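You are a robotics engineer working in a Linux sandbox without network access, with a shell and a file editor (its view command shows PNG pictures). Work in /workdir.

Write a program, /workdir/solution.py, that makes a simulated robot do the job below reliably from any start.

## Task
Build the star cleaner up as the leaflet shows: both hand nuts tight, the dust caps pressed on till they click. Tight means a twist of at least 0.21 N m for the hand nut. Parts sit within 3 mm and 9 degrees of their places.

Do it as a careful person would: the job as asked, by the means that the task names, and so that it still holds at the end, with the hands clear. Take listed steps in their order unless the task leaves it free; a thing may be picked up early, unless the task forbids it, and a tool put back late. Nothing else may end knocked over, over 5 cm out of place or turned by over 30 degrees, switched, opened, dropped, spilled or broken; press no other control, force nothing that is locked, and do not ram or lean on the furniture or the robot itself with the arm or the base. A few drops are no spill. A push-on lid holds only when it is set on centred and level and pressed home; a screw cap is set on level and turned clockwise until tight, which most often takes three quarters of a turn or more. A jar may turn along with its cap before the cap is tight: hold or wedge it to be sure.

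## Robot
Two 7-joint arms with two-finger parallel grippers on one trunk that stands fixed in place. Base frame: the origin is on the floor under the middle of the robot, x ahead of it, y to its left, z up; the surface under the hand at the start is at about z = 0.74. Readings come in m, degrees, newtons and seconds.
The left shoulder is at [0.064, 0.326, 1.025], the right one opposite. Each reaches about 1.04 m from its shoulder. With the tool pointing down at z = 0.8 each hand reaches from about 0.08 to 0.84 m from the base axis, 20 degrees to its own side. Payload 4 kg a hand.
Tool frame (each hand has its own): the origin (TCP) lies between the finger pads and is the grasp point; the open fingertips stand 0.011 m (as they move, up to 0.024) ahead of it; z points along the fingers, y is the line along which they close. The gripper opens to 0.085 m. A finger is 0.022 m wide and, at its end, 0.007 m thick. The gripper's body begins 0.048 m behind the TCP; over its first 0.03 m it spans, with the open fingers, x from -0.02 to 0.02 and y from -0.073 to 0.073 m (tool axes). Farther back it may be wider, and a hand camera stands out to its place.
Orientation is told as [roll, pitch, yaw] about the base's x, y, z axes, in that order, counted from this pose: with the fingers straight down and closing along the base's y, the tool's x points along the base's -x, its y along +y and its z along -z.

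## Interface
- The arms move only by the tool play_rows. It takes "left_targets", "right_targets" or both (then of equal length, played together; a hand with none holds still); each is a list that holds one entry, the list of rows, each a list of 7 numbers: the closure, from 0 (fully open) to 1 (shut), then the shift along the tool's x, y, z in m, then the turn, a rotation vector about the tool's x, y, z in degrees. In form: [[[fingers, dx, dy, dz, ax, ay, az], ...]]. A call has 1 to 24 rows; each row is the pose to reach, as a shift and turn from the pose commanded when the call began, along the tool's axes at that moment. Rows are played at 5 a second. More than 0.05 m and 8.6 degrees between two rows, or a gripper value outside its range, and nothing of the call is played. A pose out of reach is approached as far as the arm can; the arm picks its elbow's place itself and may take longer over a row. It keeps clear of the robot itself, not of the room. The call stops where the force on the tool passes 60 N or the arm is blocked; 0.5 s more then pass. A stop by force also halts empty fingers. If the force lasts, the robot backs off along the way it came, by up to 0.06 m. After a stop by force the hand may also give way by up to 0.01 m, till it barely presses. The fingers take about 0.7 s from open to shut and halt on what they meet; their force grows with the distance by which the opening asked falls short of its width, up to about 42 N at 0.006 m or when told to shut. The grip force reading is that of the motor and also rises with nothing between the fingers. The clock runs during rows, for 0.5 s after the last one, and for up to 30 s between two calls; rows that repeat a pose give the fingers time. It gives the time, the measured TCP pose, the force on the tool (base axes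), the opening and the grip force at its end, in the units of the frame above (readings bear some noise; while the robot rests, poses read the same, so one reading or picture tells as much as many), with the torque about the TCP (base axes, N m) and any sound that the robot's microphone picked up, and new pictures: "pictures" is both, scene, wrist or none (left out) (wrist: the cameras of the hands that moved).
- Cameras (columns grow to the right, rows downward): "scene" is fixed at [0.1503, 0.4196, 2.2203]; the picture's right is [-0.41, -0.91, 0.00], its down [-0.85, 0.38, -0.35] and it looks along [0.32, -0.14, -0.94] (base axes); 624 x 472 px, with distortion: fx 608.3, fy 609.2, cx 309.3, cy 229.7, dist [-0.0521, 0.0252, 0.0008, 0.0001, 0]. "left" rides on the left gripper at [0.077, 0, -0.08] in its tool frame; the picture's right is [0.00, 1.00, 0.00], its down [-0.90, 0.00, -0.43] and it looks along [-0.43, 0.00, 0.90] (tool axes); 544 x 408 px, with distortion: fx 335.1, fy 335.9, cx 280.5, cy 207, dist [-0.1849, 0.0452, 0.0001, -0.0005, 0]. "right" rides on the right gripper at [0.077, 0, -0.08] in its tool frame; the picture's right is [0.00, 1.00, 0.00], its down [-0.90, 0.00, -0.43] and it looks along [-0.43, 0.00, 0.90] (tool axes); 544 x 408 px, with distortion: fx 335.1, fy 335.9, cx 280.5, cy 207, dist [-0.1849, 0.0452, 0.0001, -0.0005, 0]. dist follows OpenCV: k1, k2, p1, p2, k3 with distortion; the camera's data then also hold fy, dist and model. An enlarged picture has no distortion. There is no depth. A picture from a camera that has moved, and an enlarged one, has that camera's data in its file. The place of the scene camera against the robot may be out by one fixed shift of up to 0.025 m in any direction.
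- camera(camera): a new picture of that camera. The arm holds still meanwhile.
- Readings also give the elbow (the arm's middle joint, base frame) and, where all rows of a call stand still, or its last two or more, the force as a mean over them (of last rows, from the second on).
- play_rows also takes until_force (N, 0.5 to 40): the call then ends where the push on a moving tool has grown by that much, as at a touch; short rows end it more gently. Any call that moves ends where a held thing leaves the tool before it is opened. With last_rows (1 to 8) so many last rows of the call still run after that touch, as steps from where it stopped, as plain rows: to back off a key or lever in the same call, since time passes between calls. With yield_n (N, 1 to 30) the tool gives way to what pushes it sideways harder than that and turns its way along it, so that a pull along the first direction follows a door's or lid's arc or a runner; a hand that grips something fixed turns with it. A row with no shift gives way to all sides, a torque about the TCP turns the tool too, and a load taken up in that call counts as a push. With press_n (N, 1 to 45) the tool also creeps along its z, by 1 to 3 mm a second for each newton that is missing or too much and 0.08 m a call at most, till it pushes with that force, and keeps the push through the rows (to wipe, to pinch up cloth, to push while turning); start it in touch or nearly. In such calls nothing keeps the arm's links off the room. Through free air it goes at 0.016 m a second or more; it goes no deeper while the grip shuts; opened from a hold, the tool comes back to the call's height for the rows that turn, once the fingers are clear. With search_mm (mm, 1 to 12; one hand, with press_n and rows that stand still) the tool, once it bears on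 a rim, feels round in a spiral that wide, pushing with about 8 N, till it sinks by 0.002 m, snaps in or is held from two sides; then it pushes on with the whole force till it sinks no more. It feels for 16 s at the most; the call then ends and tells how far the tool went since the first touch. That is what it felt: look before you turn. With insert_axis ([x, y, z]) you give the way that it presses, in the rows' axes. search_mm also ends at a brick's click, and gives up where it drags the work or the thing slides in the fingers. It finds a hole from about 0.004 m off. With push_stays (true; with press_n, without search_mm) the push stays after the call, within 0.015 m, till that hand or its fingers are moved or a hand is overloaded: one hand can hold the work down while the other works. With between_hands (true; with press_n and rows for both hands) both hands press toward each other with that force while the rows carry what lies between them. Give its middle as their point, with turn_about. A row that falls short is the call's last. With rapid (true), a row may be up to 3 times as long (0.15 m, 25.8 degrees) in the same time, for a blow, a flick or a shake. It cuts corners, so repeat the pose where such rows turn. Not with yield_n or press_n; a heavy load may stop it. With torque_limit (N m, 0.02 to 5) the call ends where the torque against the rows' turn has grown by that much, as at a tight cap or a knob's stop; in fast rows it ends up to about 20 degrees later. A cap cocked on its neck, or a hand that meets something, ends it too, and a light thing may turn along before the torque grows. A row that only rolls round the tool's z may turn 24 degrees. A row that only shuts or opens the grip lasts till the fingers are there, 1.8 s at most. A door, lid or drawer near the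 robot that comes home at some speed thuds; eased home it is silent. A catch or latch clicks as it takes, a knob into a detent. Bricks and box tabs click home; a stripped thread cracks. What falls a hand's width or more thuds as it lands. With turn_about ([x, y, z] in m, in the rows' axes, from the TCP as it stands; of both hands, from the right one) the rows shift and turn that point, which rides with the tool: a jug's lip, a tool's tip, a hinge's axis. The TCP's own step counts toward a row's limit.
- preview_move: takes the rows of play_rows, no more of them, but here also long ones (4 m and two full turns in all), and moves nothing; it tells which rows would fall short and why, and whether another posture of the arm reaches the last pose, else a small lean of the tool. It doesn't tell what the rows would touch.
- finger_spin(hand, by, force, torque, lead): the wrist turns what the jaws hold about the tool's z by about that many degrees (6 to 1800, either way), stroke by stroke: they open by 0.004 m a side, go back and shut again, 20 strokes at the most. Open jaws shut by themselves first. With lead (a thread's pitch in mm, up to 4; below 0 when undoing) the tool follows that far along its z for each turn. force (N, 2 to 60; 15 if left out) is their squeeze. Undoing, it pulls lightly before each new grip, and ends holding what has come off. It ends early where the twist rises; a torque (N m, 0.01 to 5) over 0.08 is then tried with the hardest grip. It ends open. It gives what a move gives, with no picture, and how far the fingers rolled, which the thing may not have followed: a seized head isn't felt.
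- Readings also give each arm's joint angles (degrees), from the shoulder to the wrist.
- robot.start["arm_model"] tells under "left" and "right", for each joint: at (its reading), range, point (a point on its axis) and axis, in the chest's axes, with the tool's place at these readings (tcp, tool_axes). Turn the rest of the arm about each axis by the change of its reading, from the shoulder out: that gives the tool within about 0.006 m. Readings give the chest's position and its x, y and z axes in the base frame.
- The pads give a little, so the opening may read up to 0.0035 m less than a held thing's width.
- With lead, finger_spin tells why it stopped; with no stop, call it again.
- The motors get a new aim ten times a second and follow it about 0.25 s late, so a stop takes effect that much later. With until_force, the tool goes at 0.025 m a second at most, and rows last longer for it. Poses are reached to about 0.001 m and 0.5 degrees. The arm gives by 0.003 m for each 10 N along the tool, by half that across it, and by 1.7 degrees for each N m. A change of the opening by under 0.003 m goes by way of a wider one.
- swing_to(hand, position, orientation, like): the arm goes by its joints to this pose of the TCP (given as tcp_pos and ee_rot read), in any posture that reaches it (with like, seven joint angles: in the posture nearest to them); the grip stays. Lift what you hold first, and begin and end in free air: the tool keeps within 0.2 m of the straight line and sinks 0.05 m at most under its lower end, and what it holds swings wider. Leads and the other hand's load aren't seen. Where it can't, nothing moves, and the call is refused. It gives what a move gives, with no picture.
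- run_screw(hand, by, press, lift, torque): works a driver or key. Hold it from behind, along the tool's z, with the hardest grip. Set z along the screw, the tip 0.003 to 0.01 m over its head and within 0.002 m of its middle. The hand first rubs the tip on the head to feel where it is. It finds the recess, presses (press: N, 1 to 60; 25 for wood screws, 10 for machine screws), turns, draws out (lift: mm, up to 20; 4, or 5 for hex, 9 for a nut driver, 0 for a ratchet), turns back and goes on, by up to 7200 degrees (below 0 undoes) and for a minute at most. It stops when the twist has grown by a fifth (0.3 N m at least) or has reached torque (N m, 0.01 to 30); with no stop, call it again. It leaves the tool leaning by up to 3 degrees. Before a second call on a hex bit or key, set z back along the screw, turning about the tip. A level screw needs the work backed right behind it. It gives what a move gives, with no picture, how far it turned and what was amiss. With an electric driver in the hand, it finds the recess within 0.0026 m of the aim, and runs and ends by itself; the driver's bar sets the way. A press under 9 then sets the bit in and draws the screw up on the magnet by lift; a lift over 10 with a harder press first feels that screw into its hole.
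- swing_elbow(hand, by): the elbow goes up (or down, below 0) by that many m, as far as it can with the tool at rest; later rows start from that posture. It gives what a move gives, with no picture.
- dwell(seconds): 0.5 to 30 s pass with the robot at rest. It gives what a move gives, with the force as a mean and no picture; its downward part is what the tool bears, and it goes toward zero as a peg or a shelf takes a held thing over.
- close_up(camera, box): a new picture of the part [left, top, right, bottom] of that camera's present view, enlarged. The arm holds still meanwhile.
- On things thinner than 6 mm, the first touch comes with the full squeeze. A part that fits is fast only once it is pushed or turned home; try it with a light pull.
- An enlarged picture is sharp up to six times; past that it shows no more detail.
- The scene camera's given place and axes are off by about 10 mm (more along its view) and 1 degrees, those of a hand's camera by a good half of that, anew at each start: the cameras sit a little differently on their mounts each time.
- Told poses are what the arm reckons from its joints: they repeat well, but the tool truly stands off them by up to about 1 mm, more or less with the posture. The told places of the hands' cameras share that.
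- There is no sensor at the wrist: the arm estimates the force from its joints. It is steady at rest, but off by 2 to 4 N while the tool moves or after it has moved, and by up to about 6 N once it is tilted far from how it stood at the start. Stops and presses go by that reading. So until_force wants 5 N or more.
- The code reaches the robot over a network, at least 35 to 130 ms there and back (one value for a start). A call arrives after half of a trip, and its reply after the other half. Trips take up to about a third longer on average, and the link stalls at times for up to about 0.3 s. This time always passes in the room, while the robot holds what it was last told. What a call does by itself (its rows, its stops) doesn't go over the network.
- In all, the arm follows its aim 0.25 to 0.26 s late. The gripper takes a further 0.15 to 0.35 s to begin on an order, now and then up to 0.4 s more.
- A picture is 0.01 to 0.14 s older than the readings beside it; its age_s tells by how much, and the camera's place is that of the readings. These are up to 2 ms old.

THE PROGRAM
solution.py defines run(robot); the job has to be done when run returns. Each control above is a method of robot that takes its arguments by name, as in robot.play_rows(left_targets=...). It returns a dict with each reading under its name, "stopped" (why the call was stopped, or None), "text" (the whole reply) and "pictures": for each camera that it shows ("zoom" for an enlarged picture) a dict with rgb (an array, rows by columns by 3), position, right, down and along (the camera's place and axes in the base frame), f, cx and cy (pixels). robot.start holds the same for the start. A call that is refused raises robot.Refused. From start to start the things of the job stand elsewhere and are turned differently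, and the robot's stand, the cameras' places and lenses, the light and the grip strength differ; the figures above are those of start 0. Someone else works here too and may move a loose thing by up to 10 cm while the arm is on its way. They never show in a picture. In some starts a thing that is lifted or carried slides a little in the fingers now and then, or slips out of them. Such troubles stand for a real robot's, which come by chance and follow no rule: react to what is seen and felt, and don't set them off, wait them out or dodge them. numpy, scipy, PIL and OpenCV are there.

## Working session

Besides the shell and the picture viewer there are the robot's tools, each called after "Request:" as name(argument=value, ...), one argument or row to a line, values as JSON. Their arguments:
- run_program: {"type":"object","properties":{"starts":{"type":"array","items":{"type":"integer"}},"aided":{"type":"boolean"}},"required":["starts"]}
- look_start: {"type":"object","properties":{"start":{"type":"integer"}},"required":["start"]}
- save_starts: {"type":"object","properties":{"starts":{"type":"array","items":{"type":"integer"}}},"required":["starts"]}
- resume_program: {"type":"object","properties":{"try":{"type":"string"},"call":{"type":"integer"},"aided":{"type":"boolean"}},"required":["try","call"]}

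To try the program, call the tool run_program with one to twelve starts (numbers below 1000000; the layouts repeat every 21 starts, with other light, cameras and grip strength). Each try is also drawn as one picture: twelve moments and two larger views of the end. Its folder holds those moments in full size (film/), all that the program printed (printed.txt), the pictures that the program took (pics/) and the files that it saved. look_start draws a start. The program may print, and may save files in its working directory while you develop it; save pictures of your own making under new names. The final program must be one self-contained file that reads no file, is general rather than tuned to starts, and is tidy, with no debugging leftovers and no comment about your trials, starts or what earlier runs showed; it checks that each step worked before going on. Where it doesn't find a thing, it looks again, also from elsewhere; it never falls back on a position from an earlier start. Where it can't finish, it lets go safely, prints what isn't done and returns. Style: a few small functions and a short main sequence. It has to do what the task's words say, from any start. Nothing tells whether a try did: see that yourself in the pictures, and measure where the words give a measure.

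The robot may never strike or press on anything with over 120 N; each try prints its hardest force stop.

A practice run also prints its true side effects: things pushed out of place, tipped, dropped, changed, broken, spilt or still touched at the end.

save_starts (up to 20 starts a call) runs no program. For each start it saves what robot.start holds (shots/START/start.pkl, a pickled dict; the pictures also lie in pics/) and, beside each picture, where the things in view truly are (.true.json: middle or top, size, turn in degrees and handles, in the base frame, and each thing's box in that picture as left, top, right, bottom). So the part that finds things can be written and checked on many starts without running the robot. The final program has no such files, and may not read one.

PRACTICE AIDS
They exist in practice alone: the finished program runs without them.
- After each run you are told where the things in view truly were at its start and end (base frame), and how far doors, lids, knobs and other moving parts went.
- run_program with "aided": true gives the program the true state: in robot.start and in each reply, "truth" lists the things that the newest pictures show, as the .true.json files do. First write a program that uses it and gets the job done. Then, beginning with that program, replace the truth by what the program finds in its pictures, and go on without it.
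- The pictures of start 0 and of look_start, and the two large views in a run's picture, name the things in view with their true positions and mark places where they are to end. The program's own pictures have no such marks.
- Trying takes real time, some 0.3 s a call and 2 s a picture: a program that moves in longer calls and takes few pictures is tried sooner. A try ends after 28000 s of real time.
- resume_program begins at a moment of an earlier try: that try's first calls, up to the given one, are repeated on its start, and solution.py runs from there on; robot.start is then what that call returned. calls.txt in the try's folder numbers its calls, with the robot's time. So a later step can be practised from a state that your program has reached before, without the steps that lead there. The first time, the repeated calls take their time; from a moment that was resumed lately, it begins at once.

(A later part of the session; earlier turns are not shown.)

```bash
cd /workdir && wc -l src/*.py && cat src/a_arm.py src/b_shapes.py
```

```text
  212 src/a_arm.py
  101 src/b_shapes.py
  190 src/c_vision.py
  166 src/d_bench.py
  218 src/e_handling.py
   98 src/e_stray.py
  172 src/f_job.py
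 1157 total
"""Build the star cleaner: wheels and spacers on the shafts, bridge bar, hand nuts, dust caps.

Lengths are in m and angles in degrees.  A place is (x, y, z of the foot, yaw) in the base frame.
"""
import re
from dataclasses import dataclass, replace
from itertools import islice, product

import cv2
import numpy as np
from scipy.ndimage import gaussian_filter, maximum_filter
from scipy.optimize import least_squares
from scipy.spatial.transform import Rotation

TABLE = 0.740
UP = np.array([0.0, 0.0, 1.0])
TOOL_DOWN = np.diag([-1.0, 1.0, -1.0])
HAND_LENGTH = 0.31          # from the wrist's centre to the TCP
ARM_REACH = 0.730           # from the shoulder to the wrist's centre, with the elbow still a little bent
FULL_WIDTH = 0.0855


class Setback(Exception):
    """Something went wrong that is worth another try; part is the one that has to be looked for again."""

    def __init__(self, what, part=None):
        super().__init__(what)
        self.part = part


class Unfinished(Exception):
    """A step cannot be done."""


def turn(yaw):
    return Rotation.from_euler("z", yaw, degrees=True).as_matrix()


def tool_axes(angles):
    return Rotation.from_euler("xyz", angles, degrees=True).as_matrix() @ TOOL_DOWN


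def tool_angles(axes):
    return Rotation.from_matrix(axes @ TOOL_DOWN).as_euler("xyz", degrees=True)


def rotation_vector(matrix):
    return Rotation.from_matrix(matrix).as_rotvec(degrees=True)


def wrap(angle, period=360):
    return (angle + period / 2) % period - period / 2


def fingertip(width):
    """How far the fingertips stand ahead of the TCP at this opening."""
    return np.sqrt(0.05715 ** 2 - (width / 2 - 0.0052) ** 2) - 0.0323


def hand_balls(width):
    """The hand as balls (x, y, z, radius) in the tool frame."""
    half, tip = width / 2, fingertip(width)
    finger = [(x, half + 0.004, tip - 0.004, 0.004) for x in (-0.007, 0.007)] + [
        (0, half + 0.003, tip - 0.022, 0.012), (0, half + 0.016, tip - 0.052, 0.016),
        (0, 0.052, -0.068, 0.018), (0, 0.025, -0.068, 0.02), (0.05, 0.028, -0.15, 0.028)]
    body = [(0, 0, -0.068, 0.02), (0.077, 0, -0.088, 0.02), (0.05, 0, -0.11, 0.022), (-0.04, 0, -0.095, 0.02),
            (0, 0, -0.112, 0.04)] + [(0, 0, z, 0.047) for z in (-0.16, -0.21, -0.26, -0.31)]
    return np.array(finger + [(x, -y, z, r) for x, y, z, r in finger] + body)


class Arm:
    """One arm.  It keeps track of the commanded pose, which the rows of a call refer to."""

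    def __init__(self, robot, name, side):
        self.robot, self.name, self.side = robot, name, side
        self.shoulder = np.array([0.06, 0.33 * side, 1.025])
        self.home = np.array([0.36, 0.44 * side, 1.08])
        self.mount_yaw = 180 - 90 * side        # over the base, the fingers close across the row of uprights
        self.camera_error = np.zeros(6)
        self.base = self.grasp = None
        self.width = FULL_WIDTH
        self.reply = robot.start
        self.position, self.axes = self.measured()

    def reading(self, name):
        return self.reply[f"{self.name}_{name}"]

    def measured(self):
        return np.array(self.reading("tcp_pos")), tool_axes(self.reading("ee_rot"))

    def call(self, control, **arguments):
        """Use a control after which the commanded pose is only known from the readings."""
        self.reply = getattr(self.robot, control)(**arguments)
        self.position, self.axes = self.measured()
        return self.reply["text"]

    def easy_yaw(self, position):
        """The yaw at which the last joint is in the middle of its range."""
        return 180 + np.degrees(np.arctan2(position[1] - self.shoulder[1], position[0] - self.shoulder[0]))

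    def shortfall(self, position, axes):
        """The turn (a rotation vector) by which the tool has to lean for the arm to reach this pose."""
        back, inward = -axes[:, 2], self.shoulder - position
        span = np.linalg.norm(inward)
        allowed = np.arccos(np.clip((HAND_LENGTH ** 2 + span ** 2 - ARM_REACH ** 2) / (2 * HAND_LENGTH * span), -1, 1))
        axis = np.cross(back, inward)
        return axis / np.linalg.norm(axis) * np.degrees(max(0, np.arccos(back @ inward / span) - allowed))

    def reaches(self, position, axes, slack=0.0):
        return np.linalg.norm(self.shortfall(position, axes)) <= slack

    def serves(self, position, margin=0.0):
        """Whether the hand keeps clear of the other, parked one there."""
        return position[1] * self.side > margin - 0.22

    def overlook(self, x, y):
        """The pose in which the camera looks straight down on this spot from high up."""
        axes = tool_axes([0, 25, self.easy_yaw((x, y))])
        return np.array([x, y, 1.15]) - axes @ [0.077, 0, -0.08], axes

    def path(self, start, goal, step=0.04):
        """Poses on the straight way between two (position, axes), leaning the tool where the arm is too short."""
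        ends = []
        for position, axes in (start, goal):
            roll, pitch, yaw = tool_angles(axes)
            ends.append(np.r_[position, roll, pitch, self.easy_yaw(position) + wrap(yaw - self.easy_yaw(position))])
        way = ends[1] - ends[0]
        count = int(max(np.linalg.norm(way[:3]) / step, np.linalg.norm(way[3:]) / 7.5)) + 1
        while True:
            poses = []
            for pose in np.linspace(*ends, count + 1):
                axes = tool_axes(pose[3:])
                lean = Rotation.from_rotvec(self.shortfall(pose[:3], axes), degrees=True)
                poses.append((pose[:3], lean.as_matrix() @ axes))
            if all(np.linalg.norm(rotation_vector(a[1].T @ b[1])) < 7.6 for a, b in zip(poses, poses[1:])):
                return poses[1:]
            count += 1

    def play(self, poses, **options):
        """Play the poses; returns whether the last one was reached."""
        for first in range(0, len(poses), 20):
            batch = poses[first:first + 20]
            rows = [[1 - self.width / FULL_WIDTH, *(self.axes.T @ (position - self.position)),
                     *rotation_vector(self.axes.T @ axes)] for position, axes in batch + batch[-1:]]
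            self.reply = self.robot.play_rows(**{f"{self.name}_targets": [np.array(rows).tolist()]}, **options)
            (position, axes), (told_position, told_axes) = batch[-1], self.measured()
            miss, twist = told_position - position, rotation_vector(told_axes @ axes.T)
            arrived = not self.reply["stopped"] and np.linalg.norm(miss) < 0.004 and np.linalg.norm(twist) < 2
            if arrived:
                miss *= min(0.25 + 2 * np.linalg.norm(position - self.position), 0.8)
            elif options and not self.reply["stopped"]:     # it only gave way to what it presses on
                miss *= 0
            twist *= 0.3 if np.linalg.norm(twist) < 1 else 1
            self.position, self.axes = position + miss, Rotation.from_rotvec(twist, degrees=True).as_matrix() @ axes
            if not arrived:
                return False
        return True

    def move(self, position, axes=None, step=0.04, **options):
        return self.play(self.path((self.position, self.axes), (position, self.axes if axes is None else axes), step), **options)

    def grip(self, width):
        self.width = width
        self.play([(self.position, self.axes)])

    def check_hold(self):
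        if self.grasp and (self.reading("opening") < self.grasp.width - 0.005 or "left the tool" in self.reply["text"]):
            kind, self.grasp = self.grasp.part.kind, None
            raise Setback(f"the {kind.name} slipped out of the fingers", Part(kind, np.r_[self.position, 0]))

    def unfold(self):
        """Swing home in the elbow-up posture from which every later pose is reached without meeting a joint's end."""
        heading = self.easy_yaw(self.home) - 180
        self.call("swing_to", hand=self.name, position=self.home.tolist(), orientation=[0, 0, wrap(180 + heading)],
                  like=[-self.side * heading, 10, 0, 90, 0, 80, 0])

    def look(self, box=None):
        reply = self.robot.close_up(camera=self.name, box=box) if box else self.robot.camera(camera=self.name)
        return View(self, reply["pictures"]["zoom" if box else self.name])


class View:
    """A picture of a hand's camera, and the way from points in the room to its pixels."""

    def __init__(self, arm, picture):
        self.arm, self.picture = arm, picture
        self.rgb = picture["rgb"].astype(np.float32) + 4
        self.tool = arm.measured()
        self.width = arm.reading("opening")

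    def camera(self, error=None):
        error = self.arm.camera_error if error is None else error
        axes = Rotation.from_matrix([self.picture[key] for key in ("right", "down", "along")]).as_matrix()
        return self.picture["position"] + error[:3] @ axes, Rotation.from_rotvec(-error[3:]).as_matrix() @ axes

    def project(self, points, error=None):
        origin, axes = self.camera(error)
        local = (points - origin) @ axes.T
        x, y = (np.clip(local[..., k] / np.maximum(local[..., 2], 1e-3), -1.5, 1.5) for k in (0, 1))
        k1, k2, p1, p2, k3 = self.picture.get("dist", np.zeros(5))
        r = x * x + y * y
        gain = 1 + r * (k1 + r * (k2 + r * k3))
        fx, fy = self.picture["f"], self.picture.get("fy", self.picture["f"])
        return np.stack([self.picture["cx"] - 0.5 + fx * (x * gain + 2 * p1 * x * y + p2 * (r + 2 * x * x)),
                         self.picture["cy"] - 0.5 + fy * (y * gain + 2 * p2 * x * y + p1 * (r + 2 * y * y))], -1)

    def inside(self, pixels, margin=2):
        return ((pixels > margin) & (pixels < np.array(self.rgb.shape[1::-1]) - 1 - margin)).all(-1)

    def sample(self, image, points):
        """The image's values where a 2D array of points shows; zero outside the picture."""
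        return cv2.remap(image, self.project(points).astype(np.float32), None, cv2.INTER_LINEAR)


def rim(corners, z, face=1, hole=False, closed=True, spacing=0.002):
    """Edge points round a face that looks up (1) or down (-1): place, direction, and the normals of face and wall."""
    corners = np.c_[corners, np.broadcast_to(z, len(corners))]
    points = []
    for a, b in zip(corners, np.roll(corners, -1, 0) if closed else corners[1:]):
        count, way = max(1, round(np.linalg.norm(b - a) / spacing)), (b - a) / np.linalg.norm(b - a)
        points += [[a + (b - a) * (k + 0.5) / count, way, face * UP, np.cross(way, UP) * (not hole)] for k in range(count)]
    return np.array(points)


def round_wall(radius, foot, top):
    """Edge points of a round wall; they only show where they lie on its outline."""
    return np.array([[turn(yaw) @ [radius, 0, z], UP, turn(yaw - 7.5)[:, 0], turn(yaw + 7.5)[:, 0]]
                     for yaw in range(0, 360, 15) for z in np.arange(foot + 0.001, top, 0.0015)])


def circle(radius, count=40, y=0.0, phase=0.0):
    angles = np.radians(phase) + np.arange(count) * 2 * np.pi / count
    return np.c_[radius * np.cos(angles), y + radius * np.sin(angles)]


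def rectangle(half_x, half_y):
    return np.array([(1, 1), (-1, 1), (-1, -1), (1, -1)]) * [half_x, half_y]


def prism(corners, foot, top, **options):
    return np.vstack([rim(corners, top, **options), rim(corners, foot, -1, **options)])


def wheel_edges():
    arm = np.array([(15, -7.1), (43, -4.1), (46, -1.7), (46, 1.7), (43, 4.1), (15, 7.1)]) / 1000
    arms = [prism(arm @ turn(yaw)[:2, :2].T, 0.002, 0.012, closed=False, spacing=0.004) for yaw in range(0, 360, 60)]
    return np.vstack(arms + [rim(circle(0.00843, 6, phase=30), 0.014, hole=True, spacing=0.001)])


def nut_edges():
    lobes = 0.0152 + 0.0008 * np.cos(np.arange(48) * np.pi / 3)
    return np.vstack([prism(circle(lobes, 48), 0.006, 0.019), rim(circle(0.0045, 32), 0.019, hole=True)])


def bar_edges():
    holes = [rim(circle(radius, 20, y)[:, ::-1], 0.012, hole=True)
             for radius, y in ((0.0045, -POST), (0.0055, -SHAFT), (0.0055, SHAFT), (0.0045, POST))]
    return np.vstack(holes + [prism(rectangle(0.116, 0.016), 0, 0.012, spacing=0.005)])


@dataclass(eq=False)
class Kind:
    """A kind of part.  Its yaw points along a wheel's arm, a nut's lobe or the bar."""
    name: str
    edges: np.ndarray
    height: float
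    radius: float           # of its outline round its middle (the bar: round its centre line)
    width: float            # the opening at which the fingers hold it
    period: float = 0       # the turn after which it looks the same; 0 if it is round
    grip_yaw: float = 0     # the tool's yaw against its own in a good grip
    half_length: float = 0
    proper: object = None   # for the shape of a part that lies askew: its kind, its spin and its tilt
    spin: float = 0
    tilt: float = 0

    def __post_init__(self):
        self.proper = self.proper or self
        self.tipping = Rotation.from_euler("zy", [self.spin, -self.tilt], degrees=True).as_matrix()


SHAFT, POST = 0.033, 0.100      # the uprights stand this far to either side of the base's middle
DECK, SHOULDER, PIN_TOP = TABLE + 0.040, TABLE + 0.126, TABLE + 0.152
ORANGE = Kind("orange star wheel", wheel_edges(), 0.014, 0.046, 0.0584, 60)
BLUE = Kind("blue star wheel", wheel_edges(), 0.014, 0.046, 0.0584, 60)
WHEELS = ORANGE, BLUE
RING = Kind("spacer ring", np.vstack([prism(circle(0.0152), 0, 0.014), rim(circle(0.0085), 0.014, hole=True)]), 0.014, 0.015, 0.030)
BAR = Kind("bridge bar", bar_edges(), 0.012, 0.018, 0.032, 180, half_length=0.104)
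NUT = Kind("hand nut", nut_edges(), 0.019, 0.016, 0.0293, 45, 22.5)
CAP = Kind("dust cap", prism(circle(0.0107), 0.003, 0.018), 0.018, 0.011, 0.0216)
UNDERSIDES = {
    RING: [round_wall(0.0152, 0, 0.014), rim(circle(0.0085), 0, -1, True)],
    CAP: [round_wall(0.0107, 0.003, 0.018), rim(circle(0.0055), 0.003, -1, True)],
    NUT: [round_wall(0.0155, 0.006, 0.019), rim(circle(0.009), 0, -1), rim(circle(0.003, 20), 0, -1, True)]}
NEEDED = {ORANGE: 3, BLUE: 3, RING: 6, BAR: 1, NUT: 2, CAP: 2}
POST_EDGES = np.vstack([rim(circle(0.0087), 0.1257), rim(circle(0.003, 20), 0.1512)])
SHAFT_EDGES = np.vstack([rim(circle(0.0081, 6), 0.122, spacing=0.001), rim(circle(0.0036, 24), 0.1493)])
UPRIGHT_EDGES = np.vstack([edges + np.outer([1, 0, 0, 0], [0, side * y, 0])
                           for edges, y in ((POST_EDGES, POST), (SHAFT_EDGES, SHAFT)) for side in (1, -1)])
BASE_EDGES = np.vstack([prism(rectangle(0.05, 0.12), 0.004, 0.038, spacing=0.006), UPRIGHT_EDGES])
LEAFLET_SIZE = np.array([0.144, 0.21, 0.26])        # it leans back: its depth, half its width, its height
LEAFLET_EDGES = rim(rectangle(*LEAFLET_SIZE[:2]).clip([0, -1]), np.array([1, 0, 0, 1]) * LEAFLET_SIZE[2] + 0.002,
                    closed=False, spacing=0.005)


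def ways_to_lie(kind):
    """The shapes in which a fallen part may come to rest."""
    turns = [(22.5, 90), (0, 180)][:1 if kind is RING else 2]
    for spin, tilt in [(0, 0)] + (list(product((0, 30), (12, 25, 40, 58))) if kind in WHEELS else turns):
        shape = replace(kind, spin=spin, tilt=tilt)
        shape.edges = np.vstack([kind.edges, *UNDERSIDES.get(kind, [])]) @ shape.tipping.T
        shape.edges[:, 0] -= [*shape.tipping[:2, 2] * kind.height / 2, shape.edges[:, 0, 2].min() if tilt else 0]
        shape.height = shape.edges[:, 0, 2].max()
        yield shape
```

```bash
cd /workdir && cat src/c_vision.py src/d_bench.py
```

```text
def placed(points, places):
    """The points (n, 3) of a thing for each of its places (k, 4)."""
    places = np.atleast_2d(places)
    cos, sin = np.cos(np.radians(places[:, 3:])), np.sin(np.radians(places[:, 3:]))
    x, y, z = points.T
    return np.stack([cos * x - sin * y, sin * x + cos * y, z + 0 * cos], -1) + places[:, None, :3]


def edge_contrast(view, edges, places, blur):
    """How much the picture changes across each edge point (columns) for each of the places (rows)."""
    middle = np.mean(places, 0)
    points, ways, *normals = np.moveaxis(edges @ turn(middle[3]).T, 1, 0)
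    points, ahead = points + middle[:3], points + middle[:3] + 1e-4 * ways
    sight = view.camera()[0] - points
    pixels = view.project(points)
    face, wall = (np.sum(normal * sight, -1) > 0 for normal in normals)
    sharp = np.sum(normals[0] * normals[1], -1) < 0.5
    shown = ((face != wall) | (face & sharp)) & view.inside(pixels)
    if not shown.any():
        return np.zeros((len(places), 1))
    along = (view.project(ahead) - pixels)[shown]
    along = (along / np.linalg.norm(along, axis=1, keepdims=True)).astype(np.float32)
    sigma = max(0.8, blur * view.picture["f"] / np.linalg.norm(sight, axis=1).mean())
    image = cv2.GaussianBlur(np.log(view.rgb), (0, 0), sigma) * sigma / 8
    slope = np.dstack([cv2.Sobel(image, -1, 1, 0), cv2.Sobel(image, -1, 0, 1)])
    slope = view.sample(slope, placed(edges[shown, 0], places))
    across = slope[..., :3] * along[:, 1:] - slope[..., 3:] * along[:, :1]
    lengthwise = slope[..., :3] * along[:, :1] + slope[..., 3:] * along[:, 1:]
    return np.maximum(np.linalg.norm(across, axis=-1) - np.linalg.norm(lengthwise, axis=-1), 0)


def fit(views, edges, place, spans, rounds=3, count=9):
    """Shift a thing along the spans (rows of x, y, z, yaw) till its edges lie on those of the pictures.

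    Returns the place and the share of the edge points that have an edge of a picture under them.
    """
    spans = np.array([span for span in spans if np.any(span)], float)
    steps = np.array(list(product(np.linspace(-1, 1, count), repeat=len(spans))))
    for _ in range(rounds):
        places = place + steps @ spans
        blur = np.abs(spans[:, :3]).max() / (count - 2)
        contrast = np.hstack([edge_contrast(view, edges, places, blur) for view in views])
        best = np.sqrt(contrast).mean(1).argmax()
        place, spans = places[best], spans * 3 / count
    return place, (contrast[best] > 0.025).mean()


def fit_part(view, kind, place, span=0.006):
    twist = np.degrees(span / (kind.radius + kind.half_length)) if kind.period else 0
    return fit([view], kind.edges, place, np.diag([span, span, 0, min(twist, kind.period / 2)]))


HUES = {ORANGE: (-48, 20), CAP: (-85, 15), BLUE: (122, 30)}
GRID_STEP = 0.0015
GRID = np.stack(np.meshgrid(np.arange(0.24, 1.0, GRID_STEP), np.arange(-1, 1, GRID_STEP), TABLE + 0.015, indexing="ij"), -1)[:, :, 0]


def shades(view):
    """The picture's brightness and tint (red and blue against green), all 0 on the bare table."""
    light = np.log(view.rgb)
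    image = np.dstack([light.mean(-1), light[..., ::2] - light[..., 1:2]])
    table = view.sample(image, GRID[::3, ::3])
    return image - np.median(table[(table[..., 0] > 1) & (np.linalg.norm(table[..., 1:], axis=-1) < 0.3)], 0)


def coloured(shade, kind):
    """Where these shades are those of this kind of part."""
    vivid = np.linalg.norm(shade[..., 1:], axis=-1) > 0.33
    if kind in HUES:
        hue, spread = HUES[kind]
        return vivid & (np.abs(wrap(np.degrees(np.arctan2(shade[..., 2], shade[..., 1])) - hue)) < spread)
    return ~vivid & (shade[..., 0] < -0.45 if kind is NUT else shade[..., 0] > 0.17)


def disc(inner, outer, window):
    half = round(window / GRID_STEP)
    radius = np.hypot(*np.mgrid[-half:half + 1, -half:half + 1]) * GRID_STEP
    return ((radius >= inner) & (radius <= outer)).astype(np.float32)


def likeness(image, pattern):
    """For each spot, how much the image around it looks like the pattern.  The added grain keeps plain areas low."""
    grain = np.indices(image.shape).sum(0) % 2 * 0.05
    score = cv2.matchTemplate((image + grain).astype(np.float32), pattern, cv2.TM_CCOEFF_NORMED)
    return np.pad(score, [(size // 2, size // 2) for size in pattern.shape])


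def peaks(score, least):
    """The spots, as x + iy, where the score peaks."""
    return GRID[(score == maximum_filter(score, 15)) & (score > least)] @ [1, 1j, 0]


def guesses(view):
    """Kinds and rough places of what looks like a part on the table."""
    top = view.sample(shades(view), GRID)
    brightness, masks = top[..., 0], {kind: coloured(top, kind) for kind in (*WHEELS, CAP, NUT)}
    for kind in WHEELS:
        points = GRID[masks[kind]] @ [1, 1j, 0]
        for middle in peaks(likeness(masks[kind], disc(0, 0.03, 0.045)), 0.4):
            for _ in range(3):
                near = points[np.abs(points - middle) < 0.05]
                middle = near.mean()
            arms = np.sum((near - middle) ** 6 / (np.abs(near - middle) ** 5 + 1e-15))
            yield kind, middle, np.angle(arms, deg=True) / 6
    for kind, image, inner, least in ((CAP, masks[CAP], 0, 0.6), (NUT, masks[NUT], 0, 0.62), (RING, brightness, 0.0085, 0.45)):
        for middle in peaks(likeness(image, disc(inner, kind.radius + 0.001, kind.radius + 0.005)), least):
            yield kind, middle, 0
    holes = peaks(likeness(-brightness, disc(0, 0.005, 0.011)), 0.55)
    for a, b in zip(*np.nonzero(np.triu(np.abs(np.abs(holes[:, None] - holes) - 2 * SHAFT) < 0.005))):
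        middle, way = (holes[a] + holes[b]) / 2, (holes[b] - holes[a]) / np.abs(holes[b] - holes[a])
        if any(np.abs(holes - middle - end * way).min() < 0.006 for end in (-POST, POST)):
            yield BAR, middle, np.angle(way, deg=True)


@dataclass(eq=False)
class Part:
    kind: Kind
    place: np.ndarray
    quality: float = 1.0

    def outline(self):
        return placed(self.kind.edges[::5, 0], self.place)[0]

    def distance(self, points):
        """How far the points are from it."""
        x, y, z = np.moveaxis((points - self.place[:3]) @ turn(self.place[3]), -1, 0)
        return np.maximum(np.hypot(np.maximum(np.abs(x) - self.kind.half_length, 0), y) - self.kind.radius, z - self.kind.height)

    def overlaps(self, other):
        return min(self.distance(other.place[:3]), other.distance(self.place[:3])) <= 0


def find_parts(view, known=()):
    """The parts on the table that the view shows.  The known ones are looked for where they were, too."""
    tries = [Part(kind, np.array([middle.real, middle.imag, TABLE, yaw])) for kind, middle, yaw in guesses(view)]
    found = [Part(part.kind, *fit_part(view, part.kind, part.place, 0.007))
             for part in tries + list(known) if view.inside(view.project(part.outline())).mean() > 0.8]
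    kept = []
    for part in sorted(found, key=lambda part: -part.quality):
        if part.quality > 0.76 and not any(part.overlaps(other) for other in kept):
            kept.append(part)
    return kept


def find_base(view):
    """The most likely place of the green base, and how well it fits there."""
    pattern = np.pad(np.ones((round(0.11 / GRID_STEP) | 1, round(0.25 / GRID_STEP) | 1), np.float32), 12)
    score = likeness(np.clip(-view.sample(shades(view), GRID)[..., 1:].max(-1), 0, 0.1) * 10, pattern)
    middle = GRID.reshape(-1, 3)[score.argmax()]
    sight = view.camera()[0] - middle
    middle += sight * (DECK - 0.005 - middle[2]) / sight[2]
    place, quality = fit([view], BASE_EDGES, np.r_[middle[:2], TABLE, 0], np.diag([0.024, 0.024, 0, 10]), 4)
    return place, quality * (score.max() > 0.5)


def find_leaflet(views, base):
    """The place of the leaflet, which stands behind the base."""
    fits = [fit(views, LEAFLET_EDGES, base + [ahead, aside, 0, 0], np.diag([0.016, 0.02, 0, 7]))
            for ahead in (0.125, 0.145, 0.165) for aside in np.linspace(-0.12, 0.12, 9)]
    return max(fits, key=lambda found: found[1] - found[0][0])[0]


def calibrate(arm, views):
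    """Work out how the hand's camera sits on its mount from where the same parts show in different views.

    Returns whether enough sightings agree.
    """
    for _ in range(2):
        tops, sightings = [], []
        for view in views:
            for part in find_parts(view):
                top = part.place[:3] + part.kind.height * UP
                index = next((k for k, other in enumerate(tops) if np.linalg.norm(other - top) < 0.025), len(tops))
                tops += [top] * (index == len(tops))
                sightings.append((view, index, view.project(top)))
        if len(sightings) - len(tops) < 5:
            return False
        tops = np.array(tops)

        def misses(values):
            tops[:, :2] = values[6:].reshape(-1, 2)
            pixels = [view.project(tops[index], values[:6]) - pixel for view, index, pixel in sightings]
            return np.r_[np.ravel(pixels), values[:6] * 20]

        start = np.r_[arm.camera_error, tops[:, :2].ravel()]
        result = least_squares(misses, start, loss="soft_l1", f_scale=0.4, x_scale=1e-3)
        arm.camera_error = result.x[:6]
    return np.percentile(np.abs(result.fun), 80) < 1


class Bench:
    """What is known of the table: the base, the leaflet, the loose parts and those already mounted."""

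    def __init__(self, arms, base, leaflet):
        self.arms, self.base, self.leaflet = arms, base, leaflet
        self.loose, self.mounted = [], []

    def distance(self, points, parts):
        """How far the points are from the base, the leaflet, the wall behind it and these parts."""
        x, y, z = np.moveaxis((points - self.base[:3]) @ turn(self.base[3]), -1, 0)
        distances = [np.max([np.abs(x) - half_x, np.abs(y) - half_y, z - top], 0)
                     for half_x, half_y, top in ((0.058, 0.136, 0.004), (0.05, 0.12, 0.04))]
        distances += [np.maximum(np.hypot(x, np.abs(y) - offset) - 0.009, z + TABLE - PIN_TOP) for offset in (SHAFT, POST)]
        distances.append(0.345 - x)
        x, y, z = np.moveaxis((points - self.leaflet[:3]) @ turn(self.leaflet[3]), -1, 0)
        depth, half_width, height = LEAFLET_SIZE
        distances.append(np.max([(z * depth - x * height) / np.hypot(depth, height), np.abs(y) - half_width, z - height], 0))
        return np.min(distances + [part.distance(points) for part in parts], 0)

    def others(self, part=None):
        return [other for other in self.loose + self.mounted if other is not part]

    def forget(self, part):
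        self.loose = [other for other in self.loose if other is not part]

    def lacks(self, kind):
        return sum(part.kind is kind for part in self.others()) < NEEDED[kind]

    def clearance(self, position, axes, balls, parts):
        return (self.distance(position + balls[:, :3] @ axes.T, parts) - balls[:, 3]).min()

    def hidden(self, view, points):
        """For each point, whether the base, the leaflet or a finger stands between it and the camera."""
        sights = points + np.linspace(0.01, 0.95, 80)[:, None, None] * (view.camera()[0] - points)
        balls = hand_balls(view.width)
        balls = balls[balls[:, 2] > -0.06]
        gaps = np.linalg.norm(((sights - view.tool[0]) @ view.tool[1])[..., None, :] - balls[:, :3], axis=-1) - balls[:, 3]
        return (self.distance(sights, self.mounted) < -0.002).any(0) | (gaps.min(-1) < 0.003).any(0)

    def update(self, view):
        """Take in what a view shows, and forget the parts that it shows to be gone.  Returns those seen."""
        seen = [part for part in find_parts(view, self.loose) if self.hidden(view, part.outline()).mean() < 0.5]
        for part in list(self.loose):
            in_sight = view.inside(view.project(part.outline()), 8).all() and not self.hidden(view, part.outline()).any()
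            if in_sight or any(part.overlaps(other) for other in seen):
                self.loose.remove(part)
        self.loose += seen
        return seen

    def route(self, arm, position, axes):
        """Poses that lead over whatever stands in the way, and no higher than that takes."""
        poses = [(arm.position, arm.axes)] + arm.path((arm.position, arm.axes), (position, axes), 0.03)
        balls = hand_balls(arm.width) if arm.grasp is None else arm.grasp.balls(arm.width)
        levels = min(arm.position[2], position[2]) + np.arange(0, 0.4, 0.01)
        points = np.array([[[*at[:2], level] + balls[:, :3] @ tilt.T for level in levels] for at, tilt in poses])
        gaps = np.minimum(self.distance(points, self.others()), points[..., 2] - TABLE - 0.012) - balls[:, 3]
        heights = maximum_filter(levels[np.argmax(gaps.min(-1) > 0.018, 1)], 3)
        heights[[0, -1]] = np.maximum(heights[[0, -1]], [arm.position[2], position[2]])
        index = np.arange(len(poses))
        heights = (heights - 0.07 * np.abs(index[:, None] - index)).max(1)
        corners = [poses[0]] + [(np.r_[at[:2], height], tilt) for (at, tilt), height in zip(poses, heights)] + [(position, axes)]
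        return [pose for leg in zip(corners, corners[1:]) for pose in arm.path(*leg, 0.048)]

    def travel(self, arm, position, axes):
        for _ in range(3):
            arrived = arm.play(self.route(arm, position, axes))
            arm.check_hold()
            if arrived:
                return
            if arm.reply["stopped"] and "left the tool" not in arm.reply["stopped"]:
                break
        raise Setback(f"the {arm.name} arm did not get through")

    def park(self, arm):
        self.travel(arm, arm.home, tool_axes([0, 0, arm.easy_yaw(arm.home)]))

    def call_on(self, arm):
        """Get the other arm out of the way."""
        for other in self.arms:
            if other is not arm and np.linalg.norm(other.position - other.home) > 0.02:
                self.park(other)
        return arm

    def arm_for(self, position):
        return self.call_on(self.arms[int(position[1] < 0)])

    def overlook(self, x, y):
        arm = self.arm_for((x, y))
        self.travel(arm, *arm.overlook(x, y))
        return arm.look()

    def look_for(self, position):
        self.update(self.overlook(np.clip(position[0] - 0.03, 0.38, 0.72), position[1]))

    def sweep(self, shift=0.0):
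        """Views of the whole work area."""
        spots = [(x + shift, self.base[1] + y + shift) for x, order in ((0.38, 1), (0.70, -1)) for y in (0.36, 0.12, -0.12, -0.36)[::order]]
        return [self.overlook(x, y) for x, y in sorted(spots, key=lambda spot: spot[1] < 0)]

    def look_down(self, arm, place, height, yaw, aside=0.0):
        axes = tool_axes([0, 0, yaw])
        self.travel(arm, np.r_[place[:2], height] + aside * axes[:, 1], axes)
        return arm.look()

    def learn_camera(self, arm, views):
        """Look at a part from all round, and calibrate the arm's camera with these and the given views."""
        anchors = [part.place for view in views for part in find_parts(view)
                   if arm.reaches(part.place[:3] + 0.2 * UP, TOOL_DOWN) and self.distance(part.place[:3], []) > 0.06]
        for anchor in sorted(anchors, key=lambda place: np.hypot(place[0] - 0.45, place[1] - 0.2 * arm.side))[:9:3]:
            self.call_on(arm)
            views = views + [self.look_down(arm, anchor, height, arm.easy_yaw(anchor) + yaw, aside)
                             for yaw, height, aside in ((-90, 0.95, 0.05), (-90, 0.84, 0), (0, 0.88, -0.05), (0, 0.88, 0.05),
                                                        (90, 0.84, 0), (90, 0.95, -0.05))]
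            if calibrate(arm, views):
                return
        raise Unfinished(f"the {arm.name} camera could not be calibrated")

    def learn_uprights(self, arm):
        """Find the base as this arm's own camera and joints see it, from right above the uprights that it serves."""
        uprights = [place for place in (upright(self.base, offset) for offset in (POST, SHAFT, -SHAFT, -POST))
                    if arm.side == (-1 if place[1] < 0 else 1)]
        views = [self.look_down(self.call_on(arm), place, PIN_TOP + 0.055, arm.mount_yaw) for place in uprights]
        if views:
            views.append(self.look_down(arm, uprights[0] + [0, arm.side * 0.06, 0, 0], PIN_TOP + 0.055, arm.mount_yaw))
            arm.base, quality = fit(views, UPRIGHT_EDGES, self.base, np.diag([0.006, 0.006, 0.003, 1.5]), 4)
            if quality < 0.4:
                raise Unfinished("the shafts and posts could not be made out")


def upright(base, offset):
    return base + np.r_[turn(base[3]) @ [0, offset, 0], 0]


def set_up(arms):
    """Find the base, the leaflet and the parts, and calibrate the cameras."""
    for arm in arms:
        arm.unfold()
    for y in (0.12, -0.12, 0.36, -0.36, 0.6, -0.6):
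        arm = arms[int(y < 0)]
        arm.move(*arm.overlook(0.68, y))
        base, quality = find_base(arm.look())
        arm.move(arm.home, tool_axes([0, 0, arm.easy_yaw(arm.home)]))
        if quality > 0.3:
            break
    else:
        raise Unfinished("the base was not found")
    bench = Bench(arms, base, base + [0.13, 0, 0, 0])
    middle = bench.overlook(base[0] - 0.01, base[1])
    bench.base = find_base(middle)[0]
    views = bench.sweep() + [middle]
    behind = sorted(views, key=lambda view: np.linalg.norm(view.tool[0] - middle.tool[0]))[:3]
    bench.leaflet = find_leaflet(behind, bench.base)
    for arm in arms[::-1]:
        own = [view for view in views if view.arm is arm]
        bench.learn_camera(arm, own or [bench.overlook(0.45, 0.01 * arm.side)])
    bench.base, quality = find_base(middle)
    if quality < 0.7:
        raise Unfinished("the base could not be made out")
    bench.leaflet = find_leaflet(behind, bench.base)
    for view in views:
        bench.update(view)
    for arm in arms:
        bench.learn_uprights(arm)
    return bench
```

```bash
cd /workdir && cat src/e_handling.py src/e_stray.py
```

```text
@dataclass(eq=False)
class Grasp:
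    """A way for an arm to take a part."""
    arm: Arm
    part: Part
    twist: float            # the tool's yaw less the part's
    width: float            # of the part between the fingers
    room: float = 0.016     # how much wider the fingers open
    shift: tuple = (0, 0, 0)
    lean: float = 0         # about the line along which the fingers close
    score: float = 0

    def pose(self, place):
        """The tool's pose when the part is at this place."""
        sin, cos, yaw = np.sin(np.radians(self.lean)), np.cos(np.radians(self.lean)), place[3] + self.twist
        offset = np.add([0.015 * sin, 0, fingertip(self.width) * cos + 0.011 * sin + 0.003], self.shift)
        return place[:3] + turn(yaw) @ offset, tool_axes([0, self.lean, yaw])

    def balls(self, width):
        """The hand and the part in it."""
        position, axes = self.pose(self.part.place)
        outline = (self.part.outline() - position) @ axes
        return np.vstack([hand_balls(width), np.c_[outline, np.full(len(outline), 0.002)]])


def holds(kind, any_way):
    """Ways to hold a part: a grasp's twist, width, room and shift, and the most that it may lean."""
    wheel = kind.proper in WHEELS
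    ways = [(kind.width, room, 0, 0, (9 if wheel else 42) * any_way) for room in (0.016, 0.009) if not wheel or kind.tilt < 15]
    if any_way and wheel:       # by one of its arms
        ways += [(0.010, 0.012, x, z, 42) for x in (0.034, -0.034) for z in (-0.001, 0.003)]
    elif any_way:
        ways += [(kind.width, 0.009, x, 0.004, 42) for x in (0, 0.006, -0.006)]
    step = 15 if not kind.period or (kind.proper is NUT and (any_way or kind.tilt)) else kind.period
    for twist, (width, room, x, z, most) in product(np.arange(kind.grip_yaw - kind.spin, 330, step), ways):
        along, closing, _ = (kind.tipping @ turn(twist)).T
        twist = np.degrees(np.arctan2(-closing[0], closing[1]))
        shift = x * along @ turn(twist)
        shift[2] = z + max(0, shift[2] + kind.height / 2 - 0.012)
        if abs(closing[2]) < 0.45 and (any_way or kind.tilt != 90 or abs(twist) < 90):
            yield twist, width, room, shift, most


def grasps(bench, arm, part, any_way=False, obstacles=()):
    """The grasps of a part that the arm reaches with the hand clear of everything else, best first.

    Unless any way will do, they are those with an upright hand, with which the part can be mounted or tipped up.
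    """
    found, slack = [], 4 * (any_way and part.kind is BAR)
    near = [other for other in bench.others(part) + list(obstacles) if other.distance(part.place[:3]) < 0.15]

    def feasible(grasp):
        position, axes = grasp.pose(part.place)
        unease = abs(wrap(part.place[3] + grasp.twist - arm.easy_yaw(part.place)))
        if unease > 130 or not arm.reaches(position, axes, slack):
            return False
        clearance = bench.clearance(position, axes, hand_balls(grasp.width + grasp.room), near)
        off_centre = min(np.linalg.norm(grasp.shift), 0.008)
        grasp.score = min(clearance, 0.012) + grasp.room / 2 - off_centre / 4 - grasp.lean / 4000 - unease / 40000
        return clearance > 0.0015

    for *hold, most in holds(part.kind, any_way) if arm.serves(part.place) else ():
        found += islice(filter(feasible, (Grasp(arm, part, *hold, lean) for lean in range(0, most + 1, 3))), 2)
    return sorted(found, key=lambda grasp: -grasp.score)


def look_again(bench, arm, part, position, axes):
    """Look at a part from above this pose of the hand; returns it as it lies now."""
    bench.call_on(arm)
    bench.travel(arm, position + 0.08 * UP, axes)
    view = arm.look()
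    for fresh in bench.update(view):
        if fresh.kind is part.kind and np.linalg.norm(fresh.place[:2] - part.place[:2]) < 0.02:
            fresh.place = fit_part(view, fresh.kind, fresh.place, 0.002)[0]
            return fresh
    raise Setback(f"the {part.kind.name} is not where it was", part)


def take(bench, grasp, least=-0.003, most=0.003):
    """Close on the part and lift it.  The opening may differ from the grasp's width by least to most."""
    arm, part = bench.call_on(grasp.arm), grasp.part
    position, axes = grasp.pose(part.place)
    arm.width = grasp.width + grasp.room
    bench.travel(arm, position + 0.04 * UP, axes)
    arm.move(position, axes, 0.005, until_force=8)
    arrived = np.linalg.norm(arm.measured()[0] - position) < max(most, 0.004)
    if arrived:
        arm.grip(0)
    if not arrived or not max(grasp.width + least, 0.004) < arm.reading("opening") < grasp.width + most:
        arm.grip(grasp.width + grasp.room)
        arm.move(position + 0.05 * UP, axes)
        raise Setback(f"the fingers did not close on the {part.kind.name}", part)
    bench.forget(part)
    arm.grasp, grasp.width = grasp, min(grasp.width, arm.reading("opening") + 0.003)
    arm.move(position + 0.035 * UP, axes, 0.012)
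    arm.check_hold()
    return grasp


def pick(bench, planned, any_way=False):
    """Look closely at the part, and take it in about the planned way."""
    arm, yaw = planned.arm, planned.part.place[3] + planned.twist
    arm.width = planned.width + planned.room
    part = look_again(bench, arm, planned.part, *planned.pose(planned.part.place))
    options = grasps(bench, arm, part, any_way)
    if not options:
        raise Setback(f"there is no room to take the {part.kind.name}", part)
    grasp = max(options, key=lambda option: option.score - abs(wrap(part.place[3] + option.twist - yaw)) / 20000)
    return take(bench, grasp, most=0.012 if any_way else 0.003)


def free_place(bench, grasp, user, obstacles=()):
    """The nearest free place where the held part can be set down, and be taken again by the user with an upright hand."""
    arm, kind = grasp.arm, grasp.part.kind
    spots = [np.array([x, y, TABLE]) for x in np.arange(0.32, 0.8, 0.02) for y in bench.base[1] + np.arange(-0.46, 0.47, 0.02)]
    spots = [spot for spot in spots if arm.serves(spot) and user.serves(spot, 0.03) and user.reaches(spot + 0.15 * UP, TOOL_DOWN)]
    spots = np.array(sorted(spots, key=lambda spot: np.linalg.norm(spot - arm.position)))
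    others = bench.others() + list(obstacles)
    for room in (0.035, 0.02, 0.01):
        for spot in spots[bench.distance(spots, others) > kind.radius + room]:
            for yaw in arm.easy_yaw(spot) - grasp.twist + np.array([0, 30, -30, 60, -60, 90][:3 if grasp.lean > 45 else 6]):
                part = Part(kind if kind.tilt == 90 else kind.proper, np.r_[spot, yaw])
                position, axes = grasp.pose(part.place)
                folded = grasp.lean > 45 and np.linalg.norm(position - HAND_LENGTH * axes[:, 2] - arm.shoulder) < 0.33
                if (arm.reaches(position + 0.04 * UP, axes) and not folded and part.outline()[:, 0].min() > 0.27
                        and bench.distance(part.outline(), others).min() > room
                        and bench.clearance(position, axes, hand_balls(grasp.width + grasp.room), others) > 0.008
                        and any(again.score > 0.012 for again in grasps(bench, user, part, False, obstacles))):
                    return part
    raise Unfinished(f"there is no free place for the {kind.name}")


def let_go(arm, rise):
    grasp, arm.grasp = arm.grasp, None
    arm.grip(arm.reading("opening") + min(grasp.room, 0.012))
    arm.move(arm.position + rise * UP, step=0.02)


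def put_down(bench, arm, user, obstacles=()):
    part = free_place(bench, arm.grasp, user, obstacles)
    position, axes = arm.grasp.pose(part.place)
    bench.travel(arm, position + 0.035 * UP, axes)
    arm.move(position + 0.0005 * UP, axes, 0.005, until_force=8)
    arm.check_hold()
    let_go(arm, 0.05)
    bench.loose.append(part)
    return part


def rake_pose(arm, bar):
    """Where the open fingers stand behind a far bar, and the way along which they pull it."""
    yaw = arm.easy_yaw(bar.place) + wrap(bar.place[3] + 90 - arm.easy_yaw(bar.place), 180)
    way = turn(yaw)[:, 0]
    for lean in range(10, 46, 3):
        sin, cos, tip = np.sin(np.radians(lean)), np.cos(np.radians(lean)), fingertip(FULL_WIDTH)
        position = bar.place[:3] - way * (0.036 + 0.011 * cos - tip * sin) + (tip * cos + 0.011 * sin + 0.003) * UP
        if arm.reaches(position, tool_axes([0, lean, yaw]), 1):
            break
    return position, tool_axes([0, lean, yaw]), way


def rake(bench, bar):
    """Draw a bar that lies too far off for a grasp nearer, with the open fingers."""
    arm = bench.arm_for(bar.place)
    arm.width = FULL_WIDTH
    position, axes, way = rake_pose(arm, bar)
    bar = look_again(bench, arm, bar, position + 0.09 * way + 0.04 * UP, axes)
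    position, axes, way = rake_pose(arm, bar)
    pulls = []
    for slant in (0, 10, -10, 20, -20, 30, -30):
        for length in np.arange(0.02, 0.25, 0.01):
            moved = Part(BAR, bar.place + np.r_[turn(slant) @ way * length, 0])
            if bench.distance(moved.outline(), []).min() < min(0.008, bench.distance(bar.outline(), []).min()):
                break
            pulls.append((np.linalg.norm(arm.shortfall(moved.place[:3] + 0.1 * UP, TOOL_DOWN)) + 10 * length + abs(slant) / 10, moved))
    if not pulls or bench.clearance(position, axes, hand_balls(FULL_WIDTH), bench.others(bar)) < 0.002:
        raise Unfinished("the bridge bar is out of reach")
    moved = min(pulls, key=lambda pull: pull[0])[1]
    bench.travel(arm, position + 0.04 * UP, axes)
    if arm.move(position, axes, 0.005, until_force=8):
        arm.move(position + 0.018 * way, axes, 0.005, until_force=15)
        arm.move(arm.position + (moved.place - bar.place)[:3], axes, 0.005, until_force=15)
    arm.move(arm.position + 0.05 * UP - 0.004 * way)
    bench.forget(bar)
    bench.look_for(moved.place)


def bring_near(bench, parts, user, obstacles=()):
    """Move one of the parts toward a place where the user can take it with an upright hand."""
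    options = [grasp for part in parts for arm in bench.arms for grasp in grasps(bench, arm, part, True)[:1]]
    if not options and parts[0].kind is BAR:
        return rake(bench, parts[0])
    if not options:
        blockers = [other for other in bench.loose if any(other is not part and other.distance(part.place[:3]) < 0.08 for part in parts)]
        options = [grasp for part in blockers for arm in bench.arms for grasp in grasps(bench, arm, part, True)[:1]]
        obstacles = [*obstacles, *(Part(ORANGE, part.place) for part in parts)]
    if not options:
        raise Unfinished(f"no {parts[0].kind.name} is within reach")
    grasp = pick(bench, max(options, key=lambda grasp: grasp.score + 0.002 * (grasp.arm is user)), True)
    put_down(bench, grasp.arm, user if grasp.lean < 14 else grasp.arm, obstacles)


def fetch(bench, arm, kind):
    """Get a part of this kind into the arm's hand, with the hand upright."""
    for _ in range(5):
        for shift in (0, 0.04, -0.04):
            if not any(part.kind is kind for part in bench.loose):
                recover(bench, kind, shift=shift)
        parts = [part for part in bench.loose if part.kind is kind]
        if not parts:
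            raise Unfinished(f"no {kind.name} was found")
        options = [grasp for part in parts for grasp in grasps(bench, arm, part)[:1]]
        if options:
            return pick(bench, max(options, key=lambda grasp: grasp.score + grasp.part.place[1] * arm.side / 50))
        bring_near(bench, parts, arm)
    raise Setback(f"no {kind.name} could be brought within reach")


def blobs(bench, views, kind, step=0.004):
    """Spots where a part could rest and the views agree on a patch of this kind's colour and size, clearest first."""
    x, y, z = np.arange(0.26, 0.98, step), bench.base[1] + np.arange(-0.54, 0.54, step), TABLE + np.arange(0.008, 0.16, step)
    space = np.stack(np.meshgrid(x, y, z, indexing="ij"), -1).reshape(len(x), -1, 3)
    votes, count = 0, 1
    for view in views:
        mask = coloured(shades(view), kind).astype(np.float32)
        size = kind.radius * view.picture["f"] / (view.camera()[0][2] - DECK)
        votes += view.sample(gaussian_filter(mask, 0.6 * size) - gaussian_filter(mask, 1.5 * size), space)
        count += view.inside(view.project(space))
    gap, near_base = bench.distance(space, bench.mounted), space[..., 0] < bench.base[0] + 0.09
    on_table = (space[..., 2] < TABLE + 0.012 + kind.radius / 2) & (gap > 0.015)
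    on_base = near_base & (gap > 0.002) & (gap < 0.016 + kind.radius / 2)
    score = ((on_table | on_base) * votes / count).reshape(len(x), len(y), -1)
    tops = (score == maximum_filter(score, round(2 * kind.radius / step) + 3)) & (score > 0.08)
    spots = space.reshape(*score.shape, 3)[tops][np.argsort(-score[tops])]
    alike = [part for part in bench.loose if part.kind is kind]
    return [spot for spot in spots if all(np.linalg.norm(spot[:2] - part.place[:2]) > kind.radius for part in alike)]


def close_ups(bench, spot, radius):
    """Enlarged pictures of a spot from three sides."""
    arm, views = bench.arm_for(spot), []
    arm.width = FULL_WIDTH
    for offset in ((0.02, 0.14, 0), (0.17, 0, 0), (0.02, -0.14, 0)):
        x, y, _ = spot + turn(arm.easy_yaw(spot)) @ offset
        bench.travel(arm, *arm.overlook(np.clip(x, 0.36, 0.74), y))
        view = arm.look()
        pixel, half = view.project(spot), (radius + 0.03) * view.picture["f"] / np.linalg.norm(view.camera()[0] - spot)
        if view.inside(pixel, half):
            views.append(arm.look(np.r_[pixel - half, pixel + half].astype(int).tolist()))
    return views


def examine(views, kind, spot):
    """The part of this kind whose middle is near the spot, in the shape and place that suit the views best; or None."""
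    span, tries = 0.005 + kind.radius / 5, []
    for shape in ways_to_lie(kind):
        for yaw in range(0, 360 if shape.tilt % 180 else 1, 60):
            spans = np.diag([span, span, 2 * span, 30 * bool(shape.tilt % 180 or kind.period)])
            part = Part(shape, *fit(views, shape.edges, np.r_[spot - shape.height / 2 * UP, yaw], spans, 6, 5))
            contrast = np.hstack([edge_contrast(view, shape.edges, [part.place], 0.0005) for view in views])
            tries.append((np.sqrt(contrast).mean() * (1 + 0.04 * (shape.tilt == 0)), part))
    best = max(tries, key=lambda scored: scored[0])[1]
    print("examine", kind.name, spot, len(views), [(part.kind.tilt, round(m, 3), round(part.quality, 2)) for m, part in sorted(tries, key=lambda t: -t[0])[:4]], best.place)
    return best if best.quality > 0.7 and best.place[2] > TABLE - 0.008 else None


def find_stray(bench, kind, near, shift):
    """Look for the parts of this kind that are not accounted for; returns one that does not lie flat on the table."""
    known, views = [part.place[:2] for part in bench.loose if part.kind is kind], []
    if near is not None:
        bench.look_for(near)
    if bench.lacks(kind):
        views = bench.sweep(shift)
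        for view in views:
            bench.update(view)
    if kind is BAR:
        return None
    spots = [part.place[:3] + kind.height / 2 * UP for part in bench.loose
             if part.kind is kind and all(np.linalg.norm(part.place[:2] - place) > 0.008 for place in known)]
    for spot in spots + (blobs(bench, views, kind)[:10] if bench.lacks(kind) else []):
        views = close_ups(bench, spot, kind.radius)
        part = examine(views, kind, spot) if views else None
        if part and all(np.linalg.norm((part.place - other.place)[:3]) > 0.009 for other in bench.mounted):
            bench.loose = [other for other in bench.loose if np.linalg.norm((other.place - part.place)[:2]) > kind.radius / 2]
            if part.kind.tilt or part.place[2] > TABLE + 0.004:
                return part
            bench.loose.append(Part(kind, np.r_[part.place[:2], TABLE, part.place[3]]))
            if not bench.lacks(kind) and len(spots) < 2:
                return None


def set_right(bench, stray):
    """Lay a part that lies askew on a free place, tipping it a quarter turn toward upright where that is needed."""
    stray.place[2] = max(stray.place[2], TABLE)
    for any_way in (stray.kind.tilt < 90, True):
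        options = [grasp for arm in bench.arms for grasp in grasps(bench, arm, stray, any_way)]
        if options:
            grasp = take(bench, max(options, key=lambda grasp: grasp.score), -0.012, 0.01)
            if not any_way:
                kind = stray.kind.proper
                grasp.part, grasp.shift, grasp.lean = Part(kind, stray.place), 0.002 * UP, 52 if kind is RING else 72
            return put_down(bench, grasp.arm, grasp.arm)
    raise Unfinished(f"a {stray.kind.name} has fallen where the fingers cannot get at it")


def recover(bench, kind, near=None, shift=0.0):
    """Find the parts of this kind again, first near this place, and see that they lie flat on the table."""
    for _ in range(6):
        stray = find_stray(bench, kind, near, shift)
        if stray is None:
            return
        part = set_right(bench, stray)
        bench.forget(part)
        near = part.place
```

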